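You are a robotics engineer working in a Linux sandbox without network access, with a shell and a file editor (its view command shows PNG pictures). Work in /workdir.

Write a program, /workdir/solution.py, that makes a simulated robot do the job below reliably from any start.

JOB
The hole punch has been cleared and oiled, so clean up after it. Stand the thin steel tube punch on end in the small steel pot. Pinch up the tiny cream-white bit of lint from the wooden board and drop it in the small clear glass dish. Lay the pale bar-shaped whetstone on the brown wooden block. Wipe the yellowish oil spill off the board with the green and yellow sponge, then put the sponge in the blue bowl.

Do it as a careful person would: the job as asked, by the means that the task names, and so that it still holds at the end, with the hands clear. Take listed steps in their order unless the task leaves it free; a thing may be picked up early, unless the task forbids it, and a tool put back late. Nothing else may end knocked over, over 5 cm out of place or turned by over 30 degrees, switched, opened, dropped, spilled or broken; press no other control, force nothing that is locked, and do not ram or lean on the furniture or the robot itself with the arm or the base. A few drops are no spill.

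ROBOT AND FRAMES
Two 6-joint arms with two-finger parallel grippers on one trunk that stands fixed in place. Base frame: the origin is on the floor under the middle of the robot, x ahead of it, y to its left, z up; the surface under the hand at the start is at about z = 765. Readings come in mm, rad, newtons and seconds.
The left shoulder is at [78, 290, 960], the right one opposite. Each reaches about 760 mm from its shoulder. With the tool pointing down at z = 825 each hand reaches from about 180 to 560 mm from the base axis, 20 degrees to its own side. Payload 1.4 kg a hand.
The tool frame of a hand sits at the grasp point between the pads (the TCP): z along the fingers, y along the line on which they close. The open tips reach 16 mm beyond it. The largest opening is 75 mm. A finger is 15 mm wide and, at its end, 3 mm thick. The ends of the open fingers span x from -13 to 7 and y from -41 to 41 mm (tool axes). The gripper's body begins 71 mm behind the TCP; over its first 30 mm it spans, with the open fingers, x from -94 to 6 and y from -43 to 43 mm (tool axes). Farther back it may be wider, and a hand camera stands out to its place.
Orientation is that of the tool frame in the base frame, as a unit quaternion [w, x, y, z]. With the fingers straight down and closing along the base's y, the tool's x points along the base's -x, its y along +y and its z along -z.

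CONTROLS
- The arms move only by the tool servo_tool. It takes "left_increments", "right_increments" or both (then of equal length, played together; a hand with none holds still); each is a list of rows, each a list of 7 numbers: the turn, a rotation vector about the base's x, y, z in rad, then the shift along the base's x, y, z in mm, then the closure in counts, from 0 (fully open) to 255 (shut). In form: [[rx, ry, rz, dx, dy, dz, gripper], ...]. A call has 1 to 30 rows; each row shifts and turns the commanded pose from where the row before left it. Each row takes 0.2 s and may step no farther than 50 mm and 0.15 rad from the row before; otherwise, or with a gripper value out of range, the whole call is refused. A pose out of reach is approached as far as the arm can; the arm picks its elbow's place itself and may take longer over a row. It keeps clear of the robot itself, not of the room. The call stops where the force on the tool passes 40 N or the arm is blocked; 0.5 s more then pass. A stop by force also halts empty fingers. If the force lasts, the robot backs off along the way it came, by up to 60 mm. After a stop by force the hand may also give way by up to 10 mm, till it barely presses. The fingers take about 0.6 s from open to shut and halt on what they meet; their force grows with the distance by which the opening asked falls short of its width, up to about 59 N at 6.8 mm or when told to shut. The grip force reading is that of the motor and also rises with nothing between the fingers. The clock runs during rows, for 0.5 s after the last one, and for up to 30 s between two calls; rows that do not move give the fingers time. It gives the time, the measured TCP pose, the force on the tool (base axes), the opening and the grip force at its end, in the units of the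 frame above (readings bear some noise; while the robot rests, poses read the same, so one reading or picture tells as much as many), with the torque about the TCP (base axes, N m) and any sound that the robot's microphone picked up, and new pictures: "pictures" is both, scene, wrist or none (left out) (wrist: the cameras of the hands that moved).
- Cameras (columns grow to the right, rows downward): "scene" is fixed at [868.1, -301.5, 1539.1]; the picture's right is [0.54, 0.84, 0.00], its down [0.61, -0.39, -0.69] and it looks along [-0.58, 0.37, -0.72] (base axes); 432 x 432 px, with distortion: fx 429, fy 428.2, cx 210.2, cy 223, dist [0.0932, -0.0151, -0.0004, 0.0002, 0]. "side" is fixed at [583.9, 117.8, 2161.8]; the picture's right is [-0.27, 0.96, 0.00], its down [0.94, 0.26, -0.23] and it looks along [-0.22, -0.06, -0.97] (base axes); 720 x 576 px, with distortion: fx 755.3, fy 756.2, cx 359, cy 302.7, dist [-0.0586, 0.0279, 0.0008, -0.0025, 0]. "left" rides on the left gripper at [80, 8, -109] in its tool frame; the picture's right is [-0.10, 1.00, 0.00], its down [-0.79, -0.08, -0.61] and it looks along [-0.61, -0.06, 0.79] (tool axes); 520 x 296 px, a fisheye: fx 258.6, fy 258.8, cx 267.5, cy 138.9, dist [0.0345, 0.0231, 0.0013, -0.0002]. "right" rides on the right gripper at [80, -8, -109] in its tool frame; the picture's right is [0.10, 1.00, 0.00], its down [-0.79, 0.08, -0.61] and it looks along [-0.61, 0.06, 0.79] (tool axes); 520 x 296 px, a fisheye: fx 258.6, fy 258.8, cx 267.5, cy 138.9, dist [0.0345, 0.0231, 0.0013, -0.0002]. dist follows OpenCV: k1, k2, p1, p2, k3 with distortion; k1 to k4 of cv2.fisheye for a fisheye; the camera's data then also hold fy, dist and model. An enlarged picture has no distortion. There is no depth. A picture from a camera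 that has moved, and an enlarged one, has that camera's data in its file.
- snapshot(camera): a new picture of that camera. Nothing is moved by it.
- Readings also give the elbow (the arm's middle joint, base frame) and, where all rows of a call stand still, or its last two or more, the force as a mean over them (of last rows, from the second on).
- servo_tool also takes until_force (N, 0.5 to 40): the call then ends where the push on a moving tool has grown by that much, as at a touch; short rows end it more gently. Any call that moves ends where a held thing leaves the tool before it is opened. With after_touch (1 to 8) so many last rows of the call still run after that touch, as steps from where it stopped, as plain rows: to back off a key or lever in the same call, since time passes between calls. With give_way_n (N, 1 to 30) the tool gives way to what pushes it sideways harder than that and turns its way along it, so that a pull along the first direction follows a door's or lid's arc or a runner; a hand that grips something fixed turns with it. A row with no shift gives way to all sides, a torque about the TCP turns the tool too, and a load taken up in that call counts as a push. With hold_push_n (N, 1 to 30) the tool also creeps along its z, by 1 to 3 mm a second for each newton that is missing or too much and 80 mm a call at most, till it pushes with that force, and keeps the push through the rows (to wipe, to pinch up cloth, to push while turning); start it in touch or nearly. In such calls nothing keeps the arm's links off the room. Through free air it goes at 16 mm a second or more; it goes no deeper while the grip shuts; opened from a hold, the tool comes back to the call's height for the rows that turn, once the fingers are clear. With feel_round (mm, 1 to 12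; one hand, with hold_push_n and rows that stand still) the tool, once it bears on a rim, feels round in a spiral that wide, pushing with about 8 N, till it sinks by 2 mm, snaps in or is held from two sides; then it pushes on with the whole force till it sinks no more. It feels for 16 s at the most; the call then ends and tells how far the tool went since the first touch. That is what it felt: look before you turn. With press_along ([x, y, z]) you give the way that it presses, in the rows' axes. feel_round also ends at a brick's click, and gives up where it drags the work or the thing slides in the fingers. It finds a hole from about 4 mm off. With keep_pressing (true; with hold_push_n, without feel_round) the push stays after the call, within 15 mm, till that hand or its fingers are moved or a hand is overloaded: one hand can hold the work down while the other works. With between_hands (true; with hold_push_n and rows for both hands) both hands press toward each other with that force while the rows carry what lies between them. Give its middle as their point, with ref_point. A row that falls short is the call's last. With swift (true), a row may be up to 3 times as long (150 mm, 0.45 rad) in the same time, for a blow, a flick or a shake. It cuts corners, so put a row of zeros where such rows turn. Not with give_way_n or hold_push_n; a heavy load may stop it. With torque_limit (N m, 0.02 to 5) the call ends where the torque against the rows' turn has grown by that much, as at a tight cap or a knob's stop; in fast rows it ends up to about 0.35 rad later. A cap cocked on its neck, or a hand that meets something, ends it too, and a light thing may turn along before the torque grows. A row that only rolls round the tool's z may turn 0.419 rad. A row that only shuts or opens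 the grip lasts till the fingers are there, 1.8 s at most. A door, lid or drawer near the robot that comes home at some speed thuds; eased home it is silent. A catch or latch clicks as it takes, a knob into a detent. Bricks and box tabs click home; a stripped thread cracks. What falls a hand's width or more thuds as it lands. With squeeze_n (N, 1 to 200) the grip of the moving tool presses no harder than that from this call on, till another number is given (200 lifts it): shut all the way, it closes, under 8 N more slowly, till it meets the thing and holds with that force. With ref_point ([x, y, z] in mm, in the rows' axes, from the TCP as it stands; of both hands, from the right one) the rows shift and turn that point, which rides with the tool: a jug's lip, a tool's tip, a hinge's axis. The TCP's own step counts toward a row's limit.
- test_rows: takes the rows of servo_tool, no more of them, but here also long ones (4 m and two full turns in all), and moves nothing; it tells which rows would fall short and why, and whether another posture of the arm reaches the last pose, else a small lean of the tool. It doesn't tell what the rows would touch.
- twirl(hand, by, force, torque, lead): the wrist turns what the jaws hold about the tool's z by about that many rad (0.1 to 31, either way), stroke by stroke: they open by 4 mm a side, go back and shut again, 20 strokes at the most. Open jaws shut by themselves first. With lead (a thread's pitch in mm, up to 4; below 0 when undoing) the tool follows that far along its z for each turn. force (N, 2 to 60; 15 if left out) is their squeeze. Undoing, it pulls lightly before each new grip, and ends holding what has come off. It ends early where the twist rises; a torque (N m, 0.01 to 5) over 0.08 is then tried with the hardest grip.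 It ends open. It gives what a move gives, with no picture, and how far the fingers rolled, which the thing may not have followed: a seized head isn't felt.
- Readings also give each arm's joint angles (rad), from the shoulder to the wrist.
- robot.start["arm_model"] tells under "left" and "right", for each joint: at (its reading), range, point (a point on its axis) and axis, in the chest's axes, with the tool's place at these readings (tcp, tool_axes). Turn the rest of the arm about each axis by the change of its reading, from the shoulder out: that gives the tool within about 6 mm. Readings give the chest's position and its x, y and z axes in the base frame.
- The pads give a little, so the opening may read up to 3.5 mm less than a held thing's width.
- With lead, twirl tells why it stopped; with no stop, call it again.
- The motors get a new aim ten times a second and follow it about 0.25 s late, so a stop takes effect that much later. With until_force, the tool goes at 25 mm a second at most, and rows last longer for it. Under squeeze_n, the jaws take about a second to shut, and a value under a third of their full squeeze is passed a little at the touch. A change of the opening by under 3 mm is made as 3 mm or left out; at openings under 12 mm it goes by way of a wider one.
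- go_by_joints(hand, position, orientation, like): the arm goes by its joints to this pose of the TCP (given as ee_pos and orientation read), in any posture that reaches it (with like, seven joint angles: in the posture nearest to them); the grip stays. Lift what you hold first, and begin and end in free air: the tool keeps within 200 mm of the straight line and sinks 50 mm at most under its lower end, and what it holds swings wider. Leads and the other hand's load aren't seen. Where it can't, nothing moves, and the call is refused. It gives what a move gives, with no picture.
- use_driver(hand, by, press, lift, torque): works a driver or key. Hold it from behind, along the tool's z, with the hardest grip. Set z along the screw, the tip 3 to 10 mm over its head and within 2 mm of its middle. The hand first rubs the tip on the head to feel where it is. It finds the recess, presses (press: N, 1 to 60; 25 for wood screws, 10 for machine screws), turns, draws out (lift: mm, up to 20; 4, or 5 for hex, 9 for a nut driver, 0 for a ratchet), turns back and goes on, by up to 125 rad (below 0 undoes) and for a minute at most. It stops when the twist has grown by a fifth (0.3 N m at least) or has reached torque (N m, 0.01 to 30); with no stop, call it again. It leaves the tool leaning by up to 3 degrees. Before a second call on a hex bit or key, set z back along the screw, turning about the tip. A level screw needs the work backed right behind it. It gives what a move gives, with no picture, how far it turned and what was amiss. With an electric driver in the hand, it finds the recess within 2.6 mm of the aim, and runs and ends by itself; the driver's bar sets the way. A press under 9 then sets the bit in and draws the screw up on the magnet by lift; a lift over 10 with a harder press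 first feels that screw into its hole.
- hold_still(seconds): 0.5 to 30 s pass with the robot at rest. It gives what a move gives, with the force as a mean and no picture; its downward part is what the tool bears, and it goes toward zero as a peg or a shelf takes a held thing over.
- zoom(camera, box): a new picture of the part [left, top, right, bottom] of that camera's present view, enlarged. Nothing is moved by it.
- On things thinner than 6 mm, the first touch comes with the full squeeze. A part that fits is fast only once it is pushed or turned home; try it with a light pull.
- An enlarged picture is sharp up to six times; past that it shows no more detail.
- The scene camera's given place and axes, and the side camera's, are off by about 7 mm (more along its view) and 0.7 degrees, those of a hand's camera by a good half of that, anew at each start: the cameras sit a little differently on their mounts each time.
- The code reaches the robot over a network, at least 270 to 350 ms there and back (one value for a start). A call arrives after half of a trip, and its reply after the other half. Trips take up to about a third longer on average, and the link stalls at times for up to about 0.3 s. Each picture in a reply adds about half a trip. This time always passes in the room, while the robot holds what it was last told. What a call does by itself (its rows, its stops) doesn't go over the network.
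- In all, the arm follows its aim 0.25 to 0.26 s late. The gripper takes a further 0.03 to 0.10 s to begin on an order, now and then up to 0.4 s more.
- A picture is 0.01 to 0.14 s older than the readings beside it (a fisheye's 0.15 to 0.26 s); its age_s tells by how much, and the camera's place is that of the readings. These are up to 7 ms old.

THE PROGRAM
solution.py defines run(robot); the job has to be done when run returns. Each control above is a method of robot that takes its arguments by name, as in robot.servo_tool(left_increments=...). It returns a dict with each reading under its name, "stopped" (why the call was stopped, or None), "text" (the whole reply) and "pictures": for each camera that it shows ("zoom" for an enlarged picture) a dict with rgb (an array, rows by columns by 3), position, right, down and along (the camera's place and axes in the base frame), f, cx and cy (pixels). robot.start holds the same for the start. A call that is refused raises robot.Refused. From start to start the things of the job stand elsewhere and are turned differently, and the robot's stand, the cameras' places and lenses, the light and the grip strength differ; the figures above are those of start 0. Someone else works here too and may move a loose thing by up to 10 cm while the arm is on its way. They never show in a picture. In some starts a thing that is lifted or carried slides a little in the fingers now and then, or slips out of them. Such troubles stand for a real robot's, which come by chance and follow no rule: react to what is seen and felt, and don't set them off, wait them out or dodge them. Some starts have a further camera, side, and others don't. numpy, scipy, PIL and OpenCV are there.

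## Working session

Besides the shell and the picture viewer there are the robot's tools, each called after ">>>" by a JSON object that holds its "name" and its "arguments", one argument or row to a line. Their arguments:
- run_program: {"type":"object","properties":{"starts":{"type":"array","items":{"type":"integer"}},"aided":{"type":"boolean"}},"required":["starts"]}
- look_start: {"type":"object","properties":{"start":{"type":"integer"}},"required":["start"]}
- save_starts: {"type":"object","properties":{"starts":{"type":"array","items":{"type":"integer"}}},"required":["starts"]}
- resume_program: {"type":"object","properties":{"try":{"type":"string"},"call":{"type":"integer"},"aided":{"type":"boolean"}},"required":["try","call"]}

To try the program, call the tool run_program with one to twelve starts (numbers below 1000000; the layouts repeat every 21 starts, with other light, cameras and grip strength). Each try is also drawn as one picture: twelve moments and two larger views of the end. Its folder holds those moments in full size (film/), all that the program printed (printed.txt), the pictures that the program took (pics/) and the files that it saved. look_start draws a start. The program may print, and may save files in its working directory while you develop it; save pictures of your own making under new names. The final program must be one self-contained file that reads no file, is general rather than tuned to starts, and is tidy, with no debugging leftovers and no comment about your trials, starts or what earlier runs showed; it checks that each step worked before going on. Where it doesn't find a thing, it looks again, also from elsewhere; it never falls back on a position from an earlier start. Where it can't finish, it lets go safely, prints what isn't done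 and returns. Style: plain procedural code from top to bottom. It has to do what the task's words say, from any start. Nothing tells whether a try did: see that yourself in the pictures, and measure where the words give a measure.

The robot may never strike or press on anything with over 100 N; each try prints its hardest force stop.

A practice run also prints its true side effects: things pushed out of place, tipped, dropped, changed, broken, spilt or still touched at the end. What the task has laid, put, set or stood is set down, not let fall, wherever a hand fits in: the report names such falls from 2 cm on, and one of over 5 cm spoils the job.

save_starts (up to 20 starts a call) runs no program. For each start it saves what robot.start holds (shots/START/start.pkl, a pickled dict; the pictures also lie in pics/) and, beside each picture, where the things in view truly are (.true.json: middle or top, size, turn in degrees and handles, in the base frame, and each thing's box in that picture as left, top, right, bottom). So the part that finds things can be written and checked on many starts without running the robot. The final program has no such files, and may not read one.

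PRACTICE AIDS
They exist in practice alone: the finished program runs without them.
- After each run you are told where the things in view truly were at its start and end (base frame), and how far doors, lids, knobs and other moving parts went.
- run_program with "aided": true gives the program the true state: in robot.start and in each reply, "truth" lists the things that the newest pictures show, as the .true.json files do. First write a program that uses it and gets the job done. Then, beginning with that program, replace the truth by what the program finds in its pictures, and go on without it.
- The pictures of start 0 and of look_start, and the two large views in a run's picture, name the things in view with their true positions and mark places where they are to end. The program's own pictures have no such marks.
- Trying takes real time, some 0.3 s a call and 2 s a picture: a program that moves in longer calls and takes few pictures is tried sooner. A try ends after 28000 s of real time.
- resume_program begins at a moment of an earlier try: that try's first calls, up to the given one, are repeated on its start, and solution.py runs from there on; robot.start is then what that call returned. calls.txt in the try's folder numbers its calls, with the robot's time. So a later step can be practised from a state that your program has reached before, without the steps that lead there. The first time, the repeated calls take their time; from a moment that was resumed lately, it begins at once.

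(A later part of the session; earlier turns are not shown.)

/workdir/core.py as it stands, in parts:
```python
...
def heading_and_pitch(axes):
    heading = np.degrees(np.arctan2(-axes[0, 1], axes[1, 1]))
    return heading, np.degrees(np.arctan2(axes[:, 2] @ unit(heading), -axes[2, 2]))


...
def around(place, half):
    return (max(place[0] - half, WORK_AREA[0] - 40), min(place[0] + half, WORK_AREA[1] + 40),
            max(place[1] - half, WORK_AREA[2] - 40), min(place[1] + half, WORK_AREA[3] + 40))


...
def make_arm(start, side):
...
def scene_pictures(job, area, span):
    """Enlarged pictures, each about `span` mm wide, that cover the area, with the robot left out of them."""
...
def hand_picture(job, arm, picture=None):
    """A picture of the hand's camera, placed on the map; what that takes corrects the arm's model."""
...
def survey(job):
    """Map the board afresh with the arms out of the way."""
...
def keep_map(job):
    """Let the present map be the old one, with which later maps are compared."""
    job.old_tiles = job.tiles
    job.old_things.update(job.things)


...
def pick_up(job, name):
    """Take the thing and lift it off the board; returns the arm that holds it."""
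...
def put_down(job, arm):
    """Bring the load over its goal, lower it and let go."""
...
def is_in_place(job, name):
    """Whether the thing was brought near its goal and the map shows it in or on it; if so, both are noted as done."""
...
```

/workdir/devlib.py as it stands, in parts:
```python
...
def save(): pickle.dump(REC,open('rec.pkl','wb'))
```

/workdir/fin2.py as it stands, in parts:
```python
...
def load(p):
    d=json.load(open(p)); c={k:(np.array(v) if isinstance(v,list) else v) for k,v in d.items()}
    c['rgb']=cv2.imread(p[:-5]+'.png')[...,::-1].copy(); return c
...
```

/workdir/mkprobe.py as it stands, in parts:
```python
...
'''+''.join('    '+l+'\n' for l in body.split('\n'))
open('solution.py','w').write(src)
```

```bash
cd /workdir; sed -n 830,1190p core.py
```

```text
    job.old_tiles = job.tiles
    job.old_things.update(job.things)


def has_moved(job, name):
    return np.linalg.norm(job.things[name].top - job.old_things[name].top) > 10


# ---------------------------------------------------------------- planning

def strain(job, arm, poses, rise, points, skip):
    """The cost of each pose: out of reach there or `rise` above, nearly stretched out, or close to things."""
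    places, axes = (np.array(part) for part in zip(*poses))
    q, miss = inverse(arm, np.vstack([places, places + rise * UP]), np.vstack([axes, axes]))
    cost = 2 * miss.clip(0, 50) + 5 * (0.95 - q[:, 2]).clip(0) + 5 * (abs(q[:, 5]) - 1.6).clip(0)
    gap = clearance(job, points, places, axes, skip)
    return cost.reshape(2, -1).max(0) + 0.06 * (25 - gap).clip(0) + 0.4 * (5 - gap).clip(0)


def grasp_pose(thing, turn, pitch, shift):
    how = HANDLING[thing.name]
    axes = facing(thing.yaw + turn, pitch)
    return np.r_[thing.top[:2], BOARD + how.level] + shift * unit(thing.yaw + turn) - how.pad * axes[:, 2], axes


def vantage(arm, place, axes, most_pitch):
    """The pose or, if it leans much more than that, a steeper one short of it, which shows more of the board."""
    heading, pitch = heading_and_pitch(axes)
    if pitch < most_pitch + 5:
        return place, axes
    steeper, short = facing(heading, most_pitch), 2.5 * (pitch - most_pitch) + np.arange(0, 120, 10)
    places = np.r_[place[:2], max(place[2], BOARD + 110)] - np.outer(short, unit(bearing(arm, place)))
    q, miss = inverse(arm, places, np.array([steeper] * len(short)))
    return places[(short + 10 * miss + 500 * (1 - q[:, 2]).clip(0)).argmin()], steeper


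def as_load(thing, place, axes):
    """The thing as the hand holds it at this pose: its points, and the one that is to go to the goal."""
    heading, pitch = heading_and_pitch(axes)
    anchor = np.r_[thing.top[:2], BOARD]
    if thing.name == "punch":
        anchor += 3 * UP - 17 * unit(heading)
    anchor = (anchor - place) @ axes
    return SimpleNamespace(name=thing.name, points=(body_of(thing) - place) @ axes - [0, anchor[1], 0],
                           anchor=anchor * [1, 0, 1], pitch=pitch, taken=(place, axes))


def release_pose(job, arm, load):
    """The best pose in which to let go of the load at its goal, and its cost."""
    how = HANDLING[load.name]
    goal = job.things[how.goal]
    pitches = {"punch": (55, 48), "lint": (10, 20, 30, 40, 50), "stone": (load.pitch,),
               "sponge": (load.pitch, load.pitch + 10, load.pitch + 20, load.pitch - 10)}[load.name]
    offsets = {"punch": (6,), "stone": (0, -7, -14, -21)}.get(load.name, (0,))
    ahead = bearing(arm, goal.top)
    poses, costs = [], []
    for swing, pitch, offset in itertools.product(range(-45, 46, 9), pitches, offsets):
        axes = facing(ahead + swing, pitch)
        poses.append((np.r_[goal.top[:2], BOARD + how.rest] + offset * unit(ahead) - axes @ load.anchor, axes))
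        askew = abs(unit(ahead + swing) @ unit(goal.yaw + 90)) if load.name == "stone" else 0
        costs.append(0.005 * abs(swing) + 0.05 * abs(pitch - pitches[0]) + 0.1 * abs(offset - offsets[0]) + 0.4 * askew)
    costs += strain(job, arm, poses, how.rise, tool_points(how.release, load), (load.name, how.goal))
    return poses[costs.argmin()], costs.min()


def choose_grasp(job, name):
    """The arm and the grasp with which the thing is best taken and brought to its goal.

    The hands take turns at the lint: a crumb that does not hold one way round may hold the other.
    """
    thing, how = job.things[name], HANDLING[name]
    turns = range(-360, 361, 15 if name == "lint" else 180)
    options = []
    for arm in job.arms:
        grasps = [g for g in itertools.product(turns, how.pitches, how.shifts) if abs(thing.yaw + g[0]) <= 110]
        poses = [grasp_pose(thing, *grasp) for grasp in grasps]
        costs = strain(job, arm, poses, 40, tool_points(how.opening, None), (name,))
        for (turn, pitch, shift), cost in zip(grasps, costs):
            cost += (0.025 if name == "stone" else 0.08) * abs(pitch - how.pitches[0])
            cost += 0.1 * abs(shift - how.shifts[0]) + (name == "lint" and arm is job.last_arm)
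            options.append((cost + 0.005 * abs(thing.yaw + turn - bearing(arm, thing.top)), arm, (turn, pitch, shift)))
    best = (25, None, None)
    for cost, arm, grasp in sorted(options, key=lambda option: option[0])[:60]:
        if cost < best[0]:
            cost += release_pose(job, arm, as_load(thing, *grasp_pose(thing, *grasp)))[1]
            best = min(best, (cost, arm, grasp), key=lambda option: option[0])
    if best[1] is None:
        raise Setback(f"the {name} or the {how.goal} is out of reach")
    return best[1:]


# ---------------------------------------------------------------- the steps

def close_on(job, arm, name):
    """Shut the fingers on the thing; on the lint by stages, since jaws that shut in one go can flick it away."""
    how = HANDLING[name]
    if name == "lint":
        for opening in (13, 9, 5):
            with contextlib.suppress(Setback):  # it may roll over and lose touch for a moment
                grip(job, arm, opening, squeeze_n=how.squeeze)
    grip(job, arm, 0, squeeze_n=how.squeeze)
    if not how.widths[0] <= job.now[arm.side + "_width"] <= how.widths[1]:
        raise Setback(f"the {name} is not between the fingers")


def make_room(job, arm, place, axes):
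    """Set the fingertips down close beside a thing and spread them, to push aside what would be pinched with it."""
    arm.opening = 22
    lower(job, arm, place, axes, (22, 10))
    touch_down(job, arm, place, axes)
    grip(job, arm, 56)
    lift(job, arm, place[2] + 24, 10)
    grip(job, arm, 22)


def pick_up(job, name):
    """Take the thing and lift it off the board; returns the arm that holds it."""
    how = HANDLING[name]
    arm, grasp = choose_grasp(job, name)
    for height, most_pitch in ((90, 28), (40, 90)):
        place, axes = grasp_pose(job.things[name], *grasp)
        travel(job, arm, *vantage(arm, place + height * UP, axes, most_pitch))
        if seems_moved(job, arm, name):
            raise Setback(f"the {name} seems to have been moved")
    place, axes = grasp_pose(job.things[name], *grasp)
    room = clearance(job, tool_points(how.opening, None), place[None], axes[None], (name,))[0]
    arm.opening = how.opening + (np.clip(room - 10, 0, 12) if name == "stone" else 0)
    if how.pad:
        if is_hemmed_in(job, place, axes):
            make_room(job, arm, place, axes)
        lower(job, arm, place, axes, (22, 10))
        touch_down(job, arm, place, axes)
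    else:
        lower(job, arm, place, axes, (30, 14, 0))
        if pose(job, arm)[0][2] > place[2] + 7:
            raise Setback(f"the fingers do not go down beside the {name}")
    job.last_arm = arm
    close_on(job, arm, name)
    place, axes = pose(job, arm)
    arm.load = as_load(job.things[name], place, axes)
    lift(job, arm, place[2] + 35, 12)
    return arm


def let_go(job, arm, opening):
    """Open the fingers and draw them back."""
    arm.load = None
    grip(job, arm, opening)
    place, axes = pose(job, arm)
    move(job, arm, place - 45 * axes[:, 2] + 20 * UP, axes, 15)
    arm.opening = 75


def look_again(job, arm, name):
    """Carry the load back to where it was taken, and find its goal anew."""
    place, axes = arm.load.taken
    travel(job, arm, place + 35 * UP, axes)
    job.tiles = scene_pictures(job, WORK_AREA, 330)
    old = job.things.pop(name)
    others = [other for other in plainer_than(job, name) if other != arm.load.name]
    new = find_again(job, old, without_others(job, job.tiles, others), 140)
    if not new or new.score < 0.8 * old.score:
        raise Setback(f"the {name} is not plain to see")
    job.things[name] = new
    if has_moved(job, name):
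        keep_map(job)


def put_down(job, arm):
    """Bring the load over its goal, lower it and let go."""
    name, how = arm.load.name, HANDLING[arm.load.name]
    while True:
        (place, axes), cost = release_pose(job, arm, arm.load)
        if cost > 25:
            raise Setback(f"the {how.goal} is out of reach")
        entry = place - how.slant * unit(bearing(arm, place))
        back = (arm.load.taken[0] - place) * [1, 1, 0]
        lookout = entry + back * min(1, how.aside / np.linalg.norm(back)) + (how.rise + 8) * UP
        travel(job, arm, *vantage(arm, lookout, axes, 90 if how.weight else 28))
        if not seems_moved(job, arm, how.goal):
            break
        look_again(job, arm, how.goal)
    if how.weight:
        lay_down(job, arm, place, axes, how.rise)
        if abs(pose(job, arm)[0][2] - place[2]) > 15:
            raise Setback(f"the {name} does not come to rest on the {how.goal}")
    else:
        travel(job, arm, entry + (how.rise + 8) * UP, axes)
        lower(job, arm, entry, axes, [how.rise])
        hand_picture(job, arm)
        lower(job, arm, entry, axes, [how.rise / 2])
        move(job, arm, place, axes, 8)
    let_go(job, arm, how.release)
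    job.things[name] = moved_to(job.things[name], job.things[how.goal].top)


def oil_spots(job, cams):
    """The square millimetres of the spill that still have the colour of oil, and the share of it that is in view."""
    spill = job.things["oil"].top
    grid = level_grid(around(spill, 130), BOARD, 1)
    view, seen = top_view(without_others(job, cams, ["bowl"]), grid)
    distance = np.linalg.norm(grid - spill, axis=-1)
    if not seen.any():
        return np.zeros((0, 3)), 0
    colour = blur(tint("oil", against_board(view, seen, off_board(job, grid) < 0, 150)), 1.5)
    seen &= cv2.dilate(colour, np.ones((11, 11))) < 2.5
    return grid[seen & (colour > 0.55) & (distance < 50)], seen[distance < 42].mean()


def is_clean(spots, in_view):
    return len(spots) < 12 and in_view > 0.8


def wipe(job, arm):
    """Rub the sponge over the spill, there and back, until the scene camera shows no more oil."""
    centre = job.things["oil"].top
    eye = job.robot.start["pictures"]["scene"]["position"]
    away = (centre - eye) * [1, 1, 0] / np.linalg.norm((centre - eye)[:2])
    points = tool_points(job.now[arm.side + "_width"], arm.load)
    for _ in range(5):
        ways = []
        for swing, side in itertools.product(range(-60, 61, 15), (1, -1)):
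            heading = bearing(arm, centre) + swing
            axes = facing(heading, arm.load.pitch)
            spots = np.array([centre + u * unit(heading) + side * v * unit(heading + 90)
                              for u, v in ((-13, 68), (-13, -55), (13, -55), (13, 55))])
            poses = [(spot - axes @ arm.load.anchor, axes) for spot in spots]
            cost = strain(job, arm, poses, 30, points, ("sponge",)).max()
            cost += 0.1 * (off_board(job, spots) + 50).clip(0).max() + 0.004 * abs(swing)
            ways.append((cost, [place for place, _ in poses], axes))
        _, places, axes = min(ways, key=lambda way: way[0])
        travel(job, arm, places[0] + 25 * UP, axes)
        lower(job, arm, places[0], axes, (8,))
        move(job, arm, places[0] - 5 * UP, axes, 6)
        steps = [np.r_[0, 0, 0, (b - a) / n] for a, b, n in zip(places, places[1:], (12, 3, 11)) for _ in range(n)]
        servo(job, arm, steps, hold_push_n=5, press_along=[0, 0, -1])
        move(job, arm, pose(job, arm)[0] + 30 * UP, axes, 12)
        for height in (90, 140):
            travel(job, arm, job.things["oil"].top + 25 * away + height * UP - axes @ arm.load.anchor, axes)
            left, in_view = oil_spots(job, scene_pictures(job, around(job.things["oil"].top, 110), 480))
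            if in_view > 0.95:
                break
        if is_clean(left, in_view):
            job.done.add("oil")
            return
        centre = left.mean(0) if len(left) else centre


def put_back(job, arm):
    """Bring the load down where it was taken or, if there is no getting there, where the hand is."""
    place, axes = arm.load.taken
    for last_resort in (False, False, True):
        try:
            if last_resort:
                place = np.r_[pose(job, arm)[0][:2], place[2]]
            else:
                travel(job, arm, place + 30 * UP, axes)
            return lay_down(job, arm, place, axes, 20)
        except Setback as trouble:
            print("While putting back:", trouble)
            if not arm.load:
                return


def recover(job, name):
    """After a setback: put back what a hand still holds, and get the fingers open and off the board."""
    for arm in job.arms:
        if arm.load:
            put_back(job, arm)
        try:
            if arm.opening < 75 or pose(job, arm)[0][2] < BOARD + 80:
                width = job.now[arm.side + "_width"]
                let_go(job, arm, arm.opening or np.clip(width + 15, HANDLING[name].release, 75))
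        except Setback as trouble:
            print("While drawing back:", trouble)


def inside_of(job, name, level):
    """A fine grid at a level in the pot or dish, each spot's distance from its middle, and how far it has slid."""
    first, top = job.old_things[name].top, job.things[name].top
    narrow, wide = (level_grid(around(place, half), BOARD + level, 0.6) for place, half in ((first, 31), (top, 43)))
    before, after = top_view(job.old_tiles, narrow)[0].mean(2), top_view(job.tiles, wide)[0].mean(2)
    fit = cv2.matchTemplate(*(blur(view, 0.8) - blur(view, 4) for view in (after, before)), cv2.TM_CCOEFF_NORMED)
    slid = wide[np.unravel_index(fit.argmax(), fit.shape)] - narrow[0, 0]
    return wide, np.linalg.norm((wide - first - slid)[..., :2], axis=-1), slid


def is_in_place(job, name):
    """Whether the thing was brought near its goal and the map shows it in or on it; if so, both are noted as done."""
    goal = job.things.get(HANDLING[name].goal)
    if goal is None or name not in job.things:
        return False
    if outside(goal.name, goal.yaw, *(job.things[name].top - goal.top)[:2]) > 40:
        return False
    shifted = name != "stone" and find(job, goal.name, job.tiles, goal, 120, 0, 0.65 * goal.score)
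    if shifted and np.linalg.norm(shifted.top - goal.top) > 25:
        goal = job.things[goal.name] = shifted
    if name == "punch":
        grid, distance, slid = inside_of(job, "pot", SHAPES["pot"][0])
        shows = (novelty(job, grid, slid)[distance < 26] > 0.15).sum() > 42
        thing = shows and SimpleNamespace(name="pot", top=goal.top + 35 * UP, yaw=0)
    elif name == "lint":
        grid, distance, slid = inside_of(job, "dish", 9)
        thing = new_speck(job, grid, distance < 19, slid)
    else:
        lift, least, spare = (22, 0.4, -9) if name == "stone" else (19, 0.3, -30)
        thing = find(job, name, job.tiles, goal, 45, lift, least)
        if thing and outside(goal.name, goal.yaw, *(thing.top - goal.top)[:2]) > spare:
            thing = None
    if thing:
        job.things[name] = thing
        job.done |= {name, HANDLING[name].goal}
    return bool(thing)


def run(robot):
    job = SimpleNamespace(robot=robot, now=robot.start, things={}, old_things={}, done=set(), doubted=set(), edges=None,
                          arms=[make_arm(robot.start, side) for side in ("left", "right")], last_arm=None)
    survey(job)
    job.now, parked = robot.start, job.now
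    for arm in job.arms:
        hand_picture(job, arm, robot.start["pictures"][arm.side])
    job.now = parked
    for name, how in HANDLING.items():
        for attempt in range(8):
            try:
                find_all(job)
                to_wipe = name == "sponge" and "oil" not in job.done
                for needed in [how.goal, name] + ["oil"] * to_wipe:
                    if needed not in job.things:
                        search(job, needed)
                if attempt == 0 or has_moved(job, how.goal):
                    keep_map(job)
                arm = pick_up(job, name)
                if to_wipe:
                    wipe(job, arm)
                try:
                    put_down(job, arm)
                except Setback as trouble:
                    if not arm.load or how.goal not in job.things:
                        raise
                    print(f"Second try at putting the {name} down: {trouble}")
                    put_down(job, arm)
            except (Setback, robot.Refused) as trouble:
                print(f"Setback with the {name}: {trouble}")
                recover(job, name)
            survey(job)
            if is_in_place(job, name):
                break
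    undone = [f"the {name} is not at the {how.goal}" for name, how in HANDLING.items() if name not in job.done]
    if "oil" not in job.things or not is_clean(*oil_spots(job, job.tiles)):
        undone.append("the oil is not wiped up")
    print("Not done: " + "; ".join(undone) if undone else "All done.")
```

```bash
cd /workdir; cat ur3.py | head -60; cat d64.py; ls shots | grep 305009; ls runs | tail -15; sed -n 30,50p runs/058_start305009/calls.txt | cut -c1-200; python -c "
import pickle
d=pickle.load(open('v/u3.pkl','rb')); print(type(d), list(d) if isinstance(d,dict) else len(d))"
```

```text
from ur import *
def eul(R): return Rotation.from_matrix(R@np.diag([-1.,1,-1])).as_euler('ZYX',degrees=True)*[1,-1,1]
run='050_start84013'; RR=rec('051_start84013'); R0=RR[0]; S=dict(R0[3]); S['pictures']=R0[4]
Z=[load(p) for p in surveys2(run)[0][1]]
class Rb:
    start=S
    def zoom(s,**k): return {'pictures':{'zoom':Z.pop(0)}}
job=SimpleNamespace(robot=Rb(),now=RR[2][3],arms=[make_arm(S,s) for s in('left','right')],things={},old_things={},done=set(),doubted=set(),last_arm=None)
job.tiles=scene_pictures(job,WORK_AREA,330); job.edges=board_edges(job.tiles); job.old_tiles=job.tiles; job.now=S; L={}
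for a in job.arms:
    hand_picture(job,a,S['pictures'][a.side]); Rr=Rotation.from_quat(np.roll(S[a.side+'_orientation'],-1)).as_matrix()
    L[a.side]=carried(S['pictures'][a.side],Rr.T,-Rr.T@S[a.side+'_ee_pos'])
find_all(job); arm=job.arms[1]; print(job.things['punch'],job.things['pot'])
pickle.dump((job.tiles,job.things,job.edges),open('v/u.pkl','wb'))
def show(f):
    p,R=pose(job,arm); print(f,'read',job.now['right_ee_pos'],eul(Rotation.from_quat(np.roll(job.now['right_orientation'],-1)).as_matrix()),'map',p,eul(R),'err',np.degrees(arm.error[:6]),arm.error[6:])
for f in ('015','017'):
    pic=load(f'runs/{run}/pics/{f}_right.json'); job.now=reading(arm,S,pic,L['right'],75); show(f)
    cam=hand_picture(job,arm,pic); show(f)
    new=find(job,'punch',without_others(job,[cam],plainer_than(job,'punch')),job.things['punch'],12,0,0.22); print(new)
    if new: job.things['punch']=new
job.now={**S,'right_ee_pos': np.array([371.9, -169.0, 774.5]), 'right_orientation': [-0.23, -0.492, 0.836, -0.072],'right_width': 5.4,'right_joint angles': [0.531, 1.077, 0.0, 1.218, 1.312, 1.714, -0.501]}
show('grip'); print('plan',grasp_pose(job.things['punch'],0,-28,17)[0]); arm.load=as_load(job.things['punch'],*pose(job,arm)); print(arm.load.anchor,arm.load.pitch)
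(p,R),c=release_pose(job,arm,arm.load); print('release',p,eul(R),c)
for f in ('036','039'):
    pic=load(f'runs/{run}/pics/{f}_right.json'); job.now=reading(arm,S,pic,L['right'],5.4); show(f)
    cam=hand_picture(job,arm,pic); show(f); p,R=pose(job,arm); print('   anchor at',p+R@arm.load.anchor)
import pickle,glob,inspect,core
from fin2 import *
src=inspect.getsource(core.is_hemmed_in).replace(' < -0.55',''); exec(src)
out={'punch':[],'lint':[]}
for p in sorted(glob.glob('rs/*.pkl')):
    D=pickle.load(open(p,'rb'))
    for c in D['cases']:
        if c['label'] in(('punch',1),('lint',1)):
            n=c['label'][0]; job=SimpleNamespace(tiles=D['tiles'][c['tiles']],edges=D['edges']); t=c['things'].get(n)
            if t: out[n].append((round(float(is_hemmed_in(job,*grasp_pose(t,0 if n=='punch' else -45,0,17*(n=='punch'))))*100),p[3:-4].replace('_start',':'),round(t.yaw)))
for n in out: o=sorted(out[n]); print(n,len(o),o[:9],o[len(o)//2])
A=[load(p) for p in surveys2('058_start305009')[2][1]]; B=[load(p) for p in surveys2('058_start305009')[0][1]]
job=SimpleNamespace(edges=board_edges(B),things={},old_things={},done=set(),tiles=B,old_tiles=B); job.old_tiles=job.tiles=[hide(b,[],0) for b in B]; find_all(job); job.tiles=[hide(a,[],0) for a in A]; find_all(job)
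t=job.things['punch']; print(t,is_hemmed_in(job,*grasp_pose(t,0,-28,17))); pickle.dump(job.things,open('v/u3.pkl','wb'))
# how dark straps read in other lights
V=[]
for p in sorted(glob.glob('rs/*.pkl'))[::3]:
    D=pickle.load(open(p,'rb')); c=[c for c in D['cases'] if c['label']==('punch',1)]
    if not c or 'punch' not in c[0]['things']: continue
    t=c[0]['things']['punch']; job=SimpleNamespace(tiles=D['tiles'][0],edges=D['edges'])
    V.append([round(100*float(is_hemmed_in(job,*grasp_pose(SimpleNamespace(name='punch',top=t.top+d,yaw=y),0,0,0)))) for d,y in (([0,62,0],0),([28,130,0],90))])
print(V)
305009
057_start207
057_start52509
058_start200013
058_start210500
058_start221001
058_start231502
058_start242003
058_start252504
058_start263005
058_start273506
058_start284007
058_start294508
058_start305009
058_start315510
060_start305009
30 83.8 s zoom
31 84.3 s zoom
32 116.0 s servo_tool
33 118.3 s hold_still
34 118.7 s snapshot
35 122.4 s zoom
36 123.9 s servo_tool
37 126.3 s hold_still
38 126.7 s snapshot
39 130.0 s zoom
40 131.8 s servo_tool
41 134.3 s servo_tool
42 137.4 s servo_tool
43 137.8 s zoom
44 138.3 s zoom
45 138.9 s zoom
46 139.4 s zoom
47 140.0 s zoom
48 140.5 s zoom
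49 173.0 s servo_tool
50 175.3 s hold_still
<class 'dict'> ['oil', 'bowl', 'sponge', 'block', 'pot', 'stone', 'dish', 'punch', 'lint']
```

```bash
cd /workdir; cat > mkp3.py <<'EOF'
import pickle, zlib, base64
import numpy as np
from core import *
S=pickle.load(open('shots/305009/start.pkl','rb'))
S={k:v for k,v in S.items() if k!='truth'}
S['pictures']={k:v for k,v in S['pictures'].items() if k in('scene','left','right')}
T={k:vars(v) for k,v in pickle.load(open('v/u3.pkl','rb')).items()}
def plain(o):
    if isinstance(o,dict): return {k:plain(v) for k,v in o.items()}
    if isinstance(o,np.ndarray):
        return ('ND',o.dtype.str,o.shape,o.tobytes())
    if isinstance(o,np.generic): return o.item()
    if isinstance(o,(list,tuple)): return [plain(v) for v in o]
    return o
blob=base64.b85encode(zlib.compress(pickle.dumps(plain(dict(S=S,T=T)),2))).decode()
src=open('core.py').read()+f'''
import pickle, zlib, base64
_B={blob!r}
def _un(o):
    if isinstance(o,dict): return {{k:_un(v) for k,v in o.items()}}
    if isinstance(o,tuple) and o[0]=='ND': return np.frombuffer(o[3],o[1]).reshape(o[2]).copy()
    if isinstance(o,list): return [_un(v) for v in o]
    return o
_D=_un(pickle.loads(zlib.decompress(base64.b85decode(_B))))
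class _R:
    def __init__(s,r): s.r=r; s.start=_D['S']; s.Refused=r.Refused
    def servo_tool(s,**k):
        d=s.r.servo_tool(**k); h='left' if 'left_increments' in k else 'right'
        print('  servo',h,len(k[h+'_increments']),k[h+'_increments'][-1][6],np.round(d[h+'_ee_pos'],1),d[h+'_width'],np.round(d[h+'_contact_force']),d['stopped']); return d
    def __getattr__(s,n): return getattr(s.r,n)
def run(real):
    robot=_R(real)
    job = SimpleNamespace(robot=robot, now=real.start, things={{k:SimpleNamespace(**v) for k,v in _D['T'].items()}}, old_things={{}}, done=set(), doubted=set(), edges=None,
                          arms=[make_arm(robot.start, side) for side in ("left", "right")], last_arm=None)
    survey(job)
    job.now, parked = robot.start, job.now
    for arm in job.arms:
        hand_picture(job, arm, robot.start["pictures"][arm.side])
    job.now = parked
    keep_map(job); job.doubted.add('punch')
    global make_room
    mr=make_room
    def make_room(job,arm,place,axes):
        print('MAKE ROOM',job.things['punch'],place,heading_and_pitch(axes)); 
        mr(job,arm,place,axes)
        robot.snapshot(camera=arm.side); scene_pictures(job, around(place,80), 480)
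    arm=pick_up(job,'punch')
    robot.snapshot(camera=arm.side); scene_pictures(job, around(job.things['punch'].top,80), 480)
    put_down(job,arm); survey(job); print(is_in_place(job,'punch'))
'''
open('solution.py','w').write(src); print(len(src))
EOF
python mkp3.py
```

```text
1410808
```

>>> {"name": "resume_program", "arguments": {
  "try": "058_start305009",
  "call": 42
}}

```text
start 305009: the program ran to its end; ended at 218 s after 49 calls; force stops 0; side effects: sponge was laid on the spill, not wiped over it; picture: runs/061_start305009/film.png
truly, at the start (base frame, mm): fine hole punch middle [268.0, -290.0, 768.0], turned 64.0 degrees; tool pot middle [431.0, -184.0, 790.0], turned -89.0 degrees; bit of lint middle [260.0, 0.0, 767.0], turned -90.0 degrees; glass dish middle [400.0, -37.0, 774.0], turned -90.0 degrees; whetstone middle [499.0, 80.0, 788.0], turned 0.0 degrees; burnishing block middle [570.0, -139.0, 776.0], turned -77.0 degrees; sponge middle [314.0, 246.0, 781.0]; water bowl middle [490.0, 227.0, 793.0], turned 142.0 degrees; steel rule middle [484.0, 398.0, 762.0], turned 14.0 degrees; lighter middle [620.0, 250.0, 770.0], turned -90.0 degrees; leather scrap middle [640.0, 160.0, 766.0], turned -90.0 degrees; looped strap middle [509.0, -333.0, 773.0], its own corners [[160.0, -255.0, 763.0], [385.0, -631.0, 791.0], [666.0, -377.0, 765.0], [667.0, -213.0, 766.0]], 96% lying open; oily skewer middle [620.0, -100.0, 766.0], turned -90.0 degrees; short skewer middle [650.0, 0.0, 766.0], turned -90.0 degrees; cobbler's hammer middle [401.0, -448.0, 778.0], turned 47.0 degrees; scrap of card middle [583.0, 384.0, 760.0], its own corners [[519.0, 391.0, 760.0], [524.0, 358.0, 760.0], [648.0, 377.0, 760.0], [642.0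, 410.0, 760.0]], 100% lying open
truly, at the end (base frame, mm): fine hole punch middle [440.0, -183.0, 799.0], turned -168.0 degrees; tool pot middle [435.0, -183.0, 790.0], turned -90.0 degrees; bit of lint middle [260.0, 0.0, 767.0], turned -90.0 degrees; glass dish middle [400.0, -37.0, 774.0], turned -90.0 degrees; whetstone middle [499.0, 80.0, 788.0], turned 0.0 degrees; burnishing block middle [570.0, -139.0, 776.0], turned -77.0 degrees; sponge middle [314.0, 246.0, 781.0]; water bowl middle [490.0, 227.0, 793.0], turned 142.0 degrees; stitched belt middle [315.0, -520.0, 775.0], its own corners [[294.0, -34.0, 766.0], [250.0, -1016.0, 770.0], [366.0, -793.0, 779.0], [330.0, -366.0, 766.0]], 100% lying open; belt blank middle [388.0, -615.0, 734.0], its own corners [[811.0, -613.0, 771.0], [173.0, -616.0, 758.0], [176.0, -535.0, 464.0], [812.0, -631.0, 772.0]], 100% lying open; belt blank middle [394.0, -607.0, 728.0], its own corners [[748.0, -580.0, 768.0], [147.0, -585.0, 436.0], [166.0, -633.0, 751.0], [837.0, -604.0, 770.0]], 100% lying open; cobbler's hammer middle [401.0, -448.0, 778.0], turned 47.0 degrees; belt blank middle [406.0, -609.0, 737.0], its own corners [[819.0, -587.0, 766.0], [195.0, -559.0, 505.0], [195.0, -577.0, 502.0], [579.0, -624.0, 767.0]], 100% lying open; belt blank middle [409.0, -572.0, 726.0], its own corners [[527.0, -538.0, 781.0], [361.0, -604.0, 797.0], [189.0, -529.0, 424.0], [861.0, -578.0, 764.0]], 100% lying open; brown paper middle [320.0, 751.0, 769.0], its own corners [[248.0, 811.0, 774.0], [288.0, 676.0, 780.0], [378.0, 687.0, 785.0], [363.0, 835.0, 774.0]], 100% lying open; belt blank middle [400.0, -634.0, 731.0], its own corners [[826.0, -622.0, 770.0], [176.0, -528.0, 482.0], [169.0, -627.0, 671.0], [708.0,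 -656.0, 767.0]], 100% lying open
  servo right 11 0 [ 285.5 -231.3  881.3] 74.9 [-0.  0.  1.] None
  servo right 2 0 [ 284.3 -229.7  829.7] 74.9 [-0. -0.  2.] None
MAKE ROOM namespace(name='punch', top=array([ 273.  , -235.75,  768.  ]), yaw=-4.5, score=0.6966361403465271) [ 291.61252359 -237.21483738  780.88321682] (np.float64(-4.500000000000001), np.float64(-8.0))
  servo right 3 180 [ 279.6 -228.1  809.9] 22.1 [-1. -2.  2.] None
  servo right 2 180 [ 280.7 -227.7  797.2] 22.1 [1. 0. 2.] None
  servo right 2 180 [ 280.3 -229.1  784.6] 22.1 [-0.  2.  4.] None
  servo right 1 180 [ 280.9 -228.6  784.4] 21.8 [0. 1. 6.] None
  servo right 3 65 [ 279.9 -225.6  785.1] 55.8 [-0.  1.  7.] None
  servo right 7 65 [ 279.3 -229.4  805.2] 55.8 [1. 2. 1.] None
  servo right 3 180 [ 279.2 -229.7  805.2] 21.8 [1. 0. 1.] None
  servo right 4 180 [ 281.4 -229.7  804.8] 21.8 [0. 0. 0.] None
  servo right 1 180 [ 281.1 -229.5  799.6] 21.8 [-1.  1.  2.] None
  servo right 3 180 [ 280.5 -229.2  783.7] 21.8 [0. 0. 2.] None
  servo right 1 180 [ 281.3 -229.1  782.8] 21.8 [-1.  0.  4.] None
  servo right 3 255 [ 280.8 -230.8  782.5] 5.3 [-0.  0.  6.] None
  servo right 7 255 [ 279.6 -229.8  812.5] 5.3 [-2. -0.  2.] None
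  servo right 4 255 [ 280.6 -229.1  822.1] 5.3 [-0. -0.  1.] None
  servo right 10 255 [ 295.5 -222.9  903.2] 5.3 [-3.  0. -0.] None
  servo right 9 255 [ 433.7 -183.5  895.9] 5.3 [-2.  0.  0.] None
  servo right 4 255 [ 435.7 -182.4  888.5] 5.3 [-2. -1.  1.] None
  servo right 7 255 [ 439.6 -184.2  851.5] 5.3 [-3. -1.  1.] None
  servo right 8 255 [ 450.1 -184.2  817.3] 5.3 [0. 1. 0.] None
  servo right 3 194 [ 450.2 -184.1  817.3] 18.2 [-2. -0.  2.] None
  servo right 8 194 [ 415.6 -194.7  863.3] 18.2 [-0. -0.  3.] None
  servo right 13 0 [ 202.5 -497.   961.3] 74.9 [-0.  2.  0.] None
True
```

```bash
cd /workdir; ls runs/061_start305009/pics | grep png | tr '\n' ' '; python - <<'EOF'
from PIL import Image
import glob
f=sorted(glob.glob('runs/061_start305009/pics/*.png'))
sel=[p for p in f if 'right' in p or 'zoom' in p]
print(len(sel))
W=Image.new('RGB',(1560,900))
r=[p for p in f if 'right' in p]; z=[p for p in f if 'zoom' in p]
print(r,z)
for i,p in enumerate(r[-6:]): W.paste(Image.open(p).resize((520,296)),((i%3)*520,(i//3)*296))
for i,p in enumerate(z[6:11]): W.paste(Image.open(p).resize((306,306)),(i*310,594))
W.save('v/a.png')
EOF
```

```text
055_zoom.png 056_zoom.png 057_zoom.png 058_zoom.png 059_zoom.png 060_zoom.png 064_right.png 068_right.png 077_right.png 078_zoom.png 086_right.png 087_zoom.png 092_right.png 093_zoom.png 098_right.png 105_zoom.png 106_zoom.png 107_zoom.png 108_zoom.png 109_zoom.png 110_zoom.png 21
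['runs/061_start305009/pics/064_right.png', 'runs/061_start305009/pics/068_right.png', 'runs/061_start305009/pics/077_right.png', 'runs/061_start305009/pics/086_right.png', 'runs/061_start305009/pics/092_right.png', 'runs/061_start305009/pics/098_right.png'] ['runs/061_start305009/pics/055_zoom.png', 'runs/061_start305009/pics/056_zoom.png', 'runs/061_start305009/pics/057_zoom.png', 'runs/061_start305009/pics/058_zoom.png', 'runs/061_start305009/pics/059_zoom.png', 'runs/061_start305009/pics/060_zoom.png', 'runs/061_start305009/pics/078_zoom.png', 'runs/061_start305009/pics/087_zoom.png', 'runs/061_start305009/pics/093_zoom.png', 'runs/061_start305009/pics/105_zoom.png', 'runs/061_start305009/pics/106_zoom.png', 'runs/061_start305009/pics/107_zoom.png', 'runs/061_start305009/pics/108_zoom.png', 'runs/061_start305009/pics/109_zoom.png', 'runs/061_start305009/pics/110_zoom.png']
```

View /workdir/v/a.png

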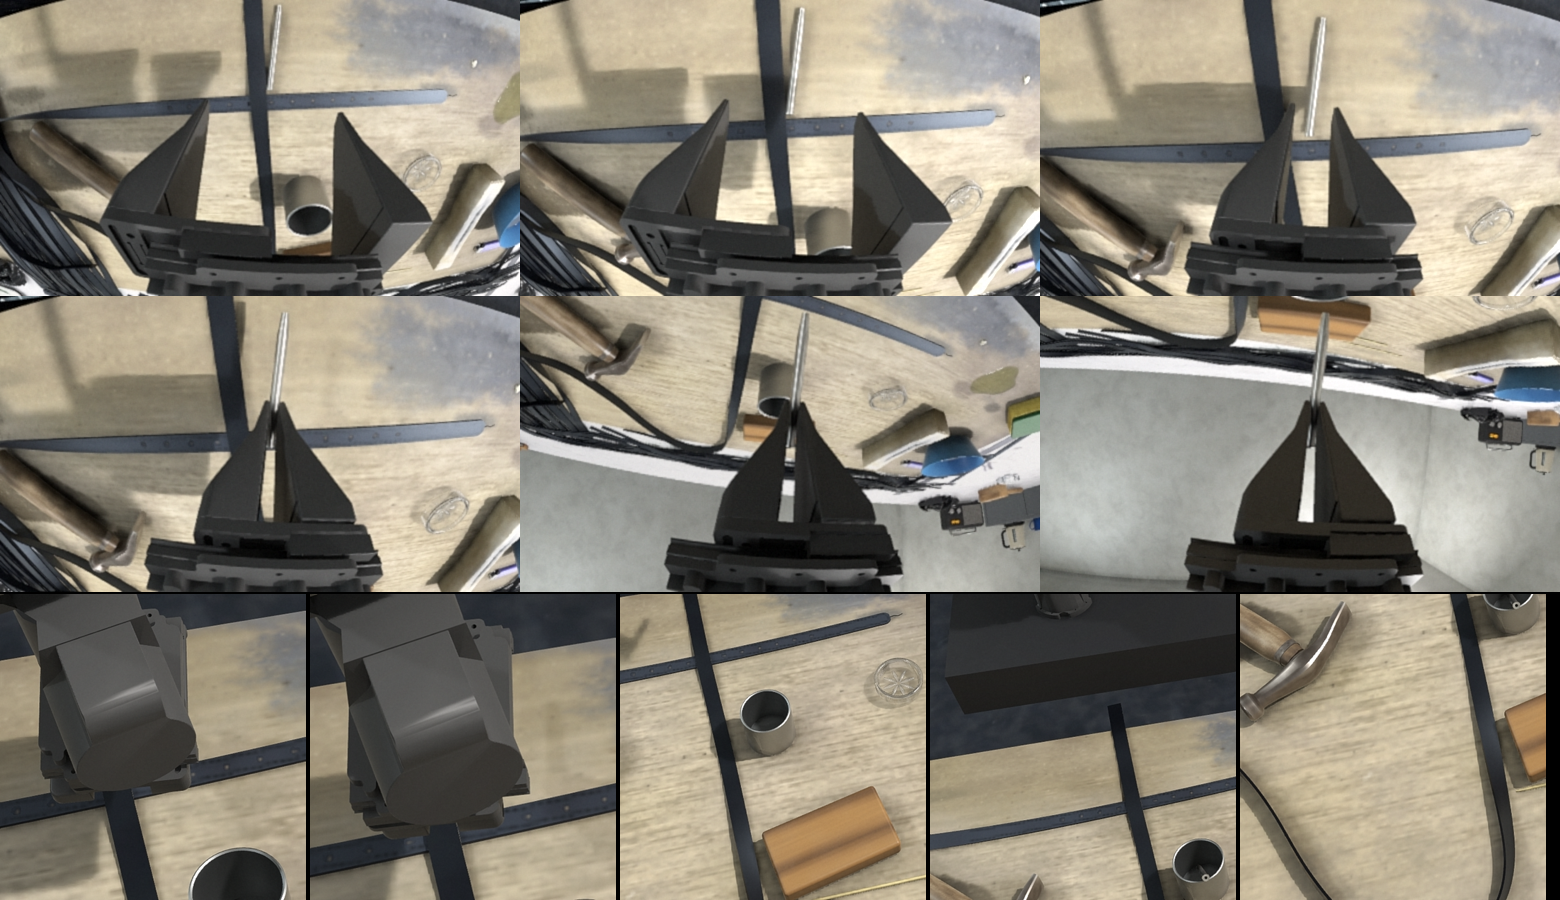

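```bash
cd /workdir; awk 'length>120 {print FILENAME": "FNR": "length}' core.py; python -m pyflakes core.py 2>&1 | head; python - <<'EOF'
R=[7,8,10,11,12,13,14,15,16,18,5,9]
print([21*(19500+731*i)+r for i,r in enumerate(R)])
EOF
ls runs | sed 's/.*start//' | sort -n | uniq | tr '\n' ' '
```

```text
python3.13: No module named pyflakes
[409507, 424859, 440212, 455564, 470916, 486268, 501620, 516972, 532324, 547677, 563015, 578370]
0 1 2 3 4 5 6 9 11 13 18 20 30 31 33 36 39 44 46 51 52 57 60 64 66 68 69 70 71 74 76 77 79 80 82 83 84 85 86 87 88 90 93 102 107 109 130 131 135 149 150 151 153 154 155 157 158 160 161 172 177 179 181 186 198 207 210 1243 2576 3909 4233 5571 6910 7244 8583 9912 10502 21005 31507 42008 52509 63010 73511 84013 94516 105017 115518 126019 200013 210500 221001 231502 242003 252504 263005 273506 284007 294508 305009 315510 
```

```bash
cd /workdir; cp core.py core_v9.py; cp core.py solution.py; python -c "import solution; print('ok')"
```

```text
ok
```

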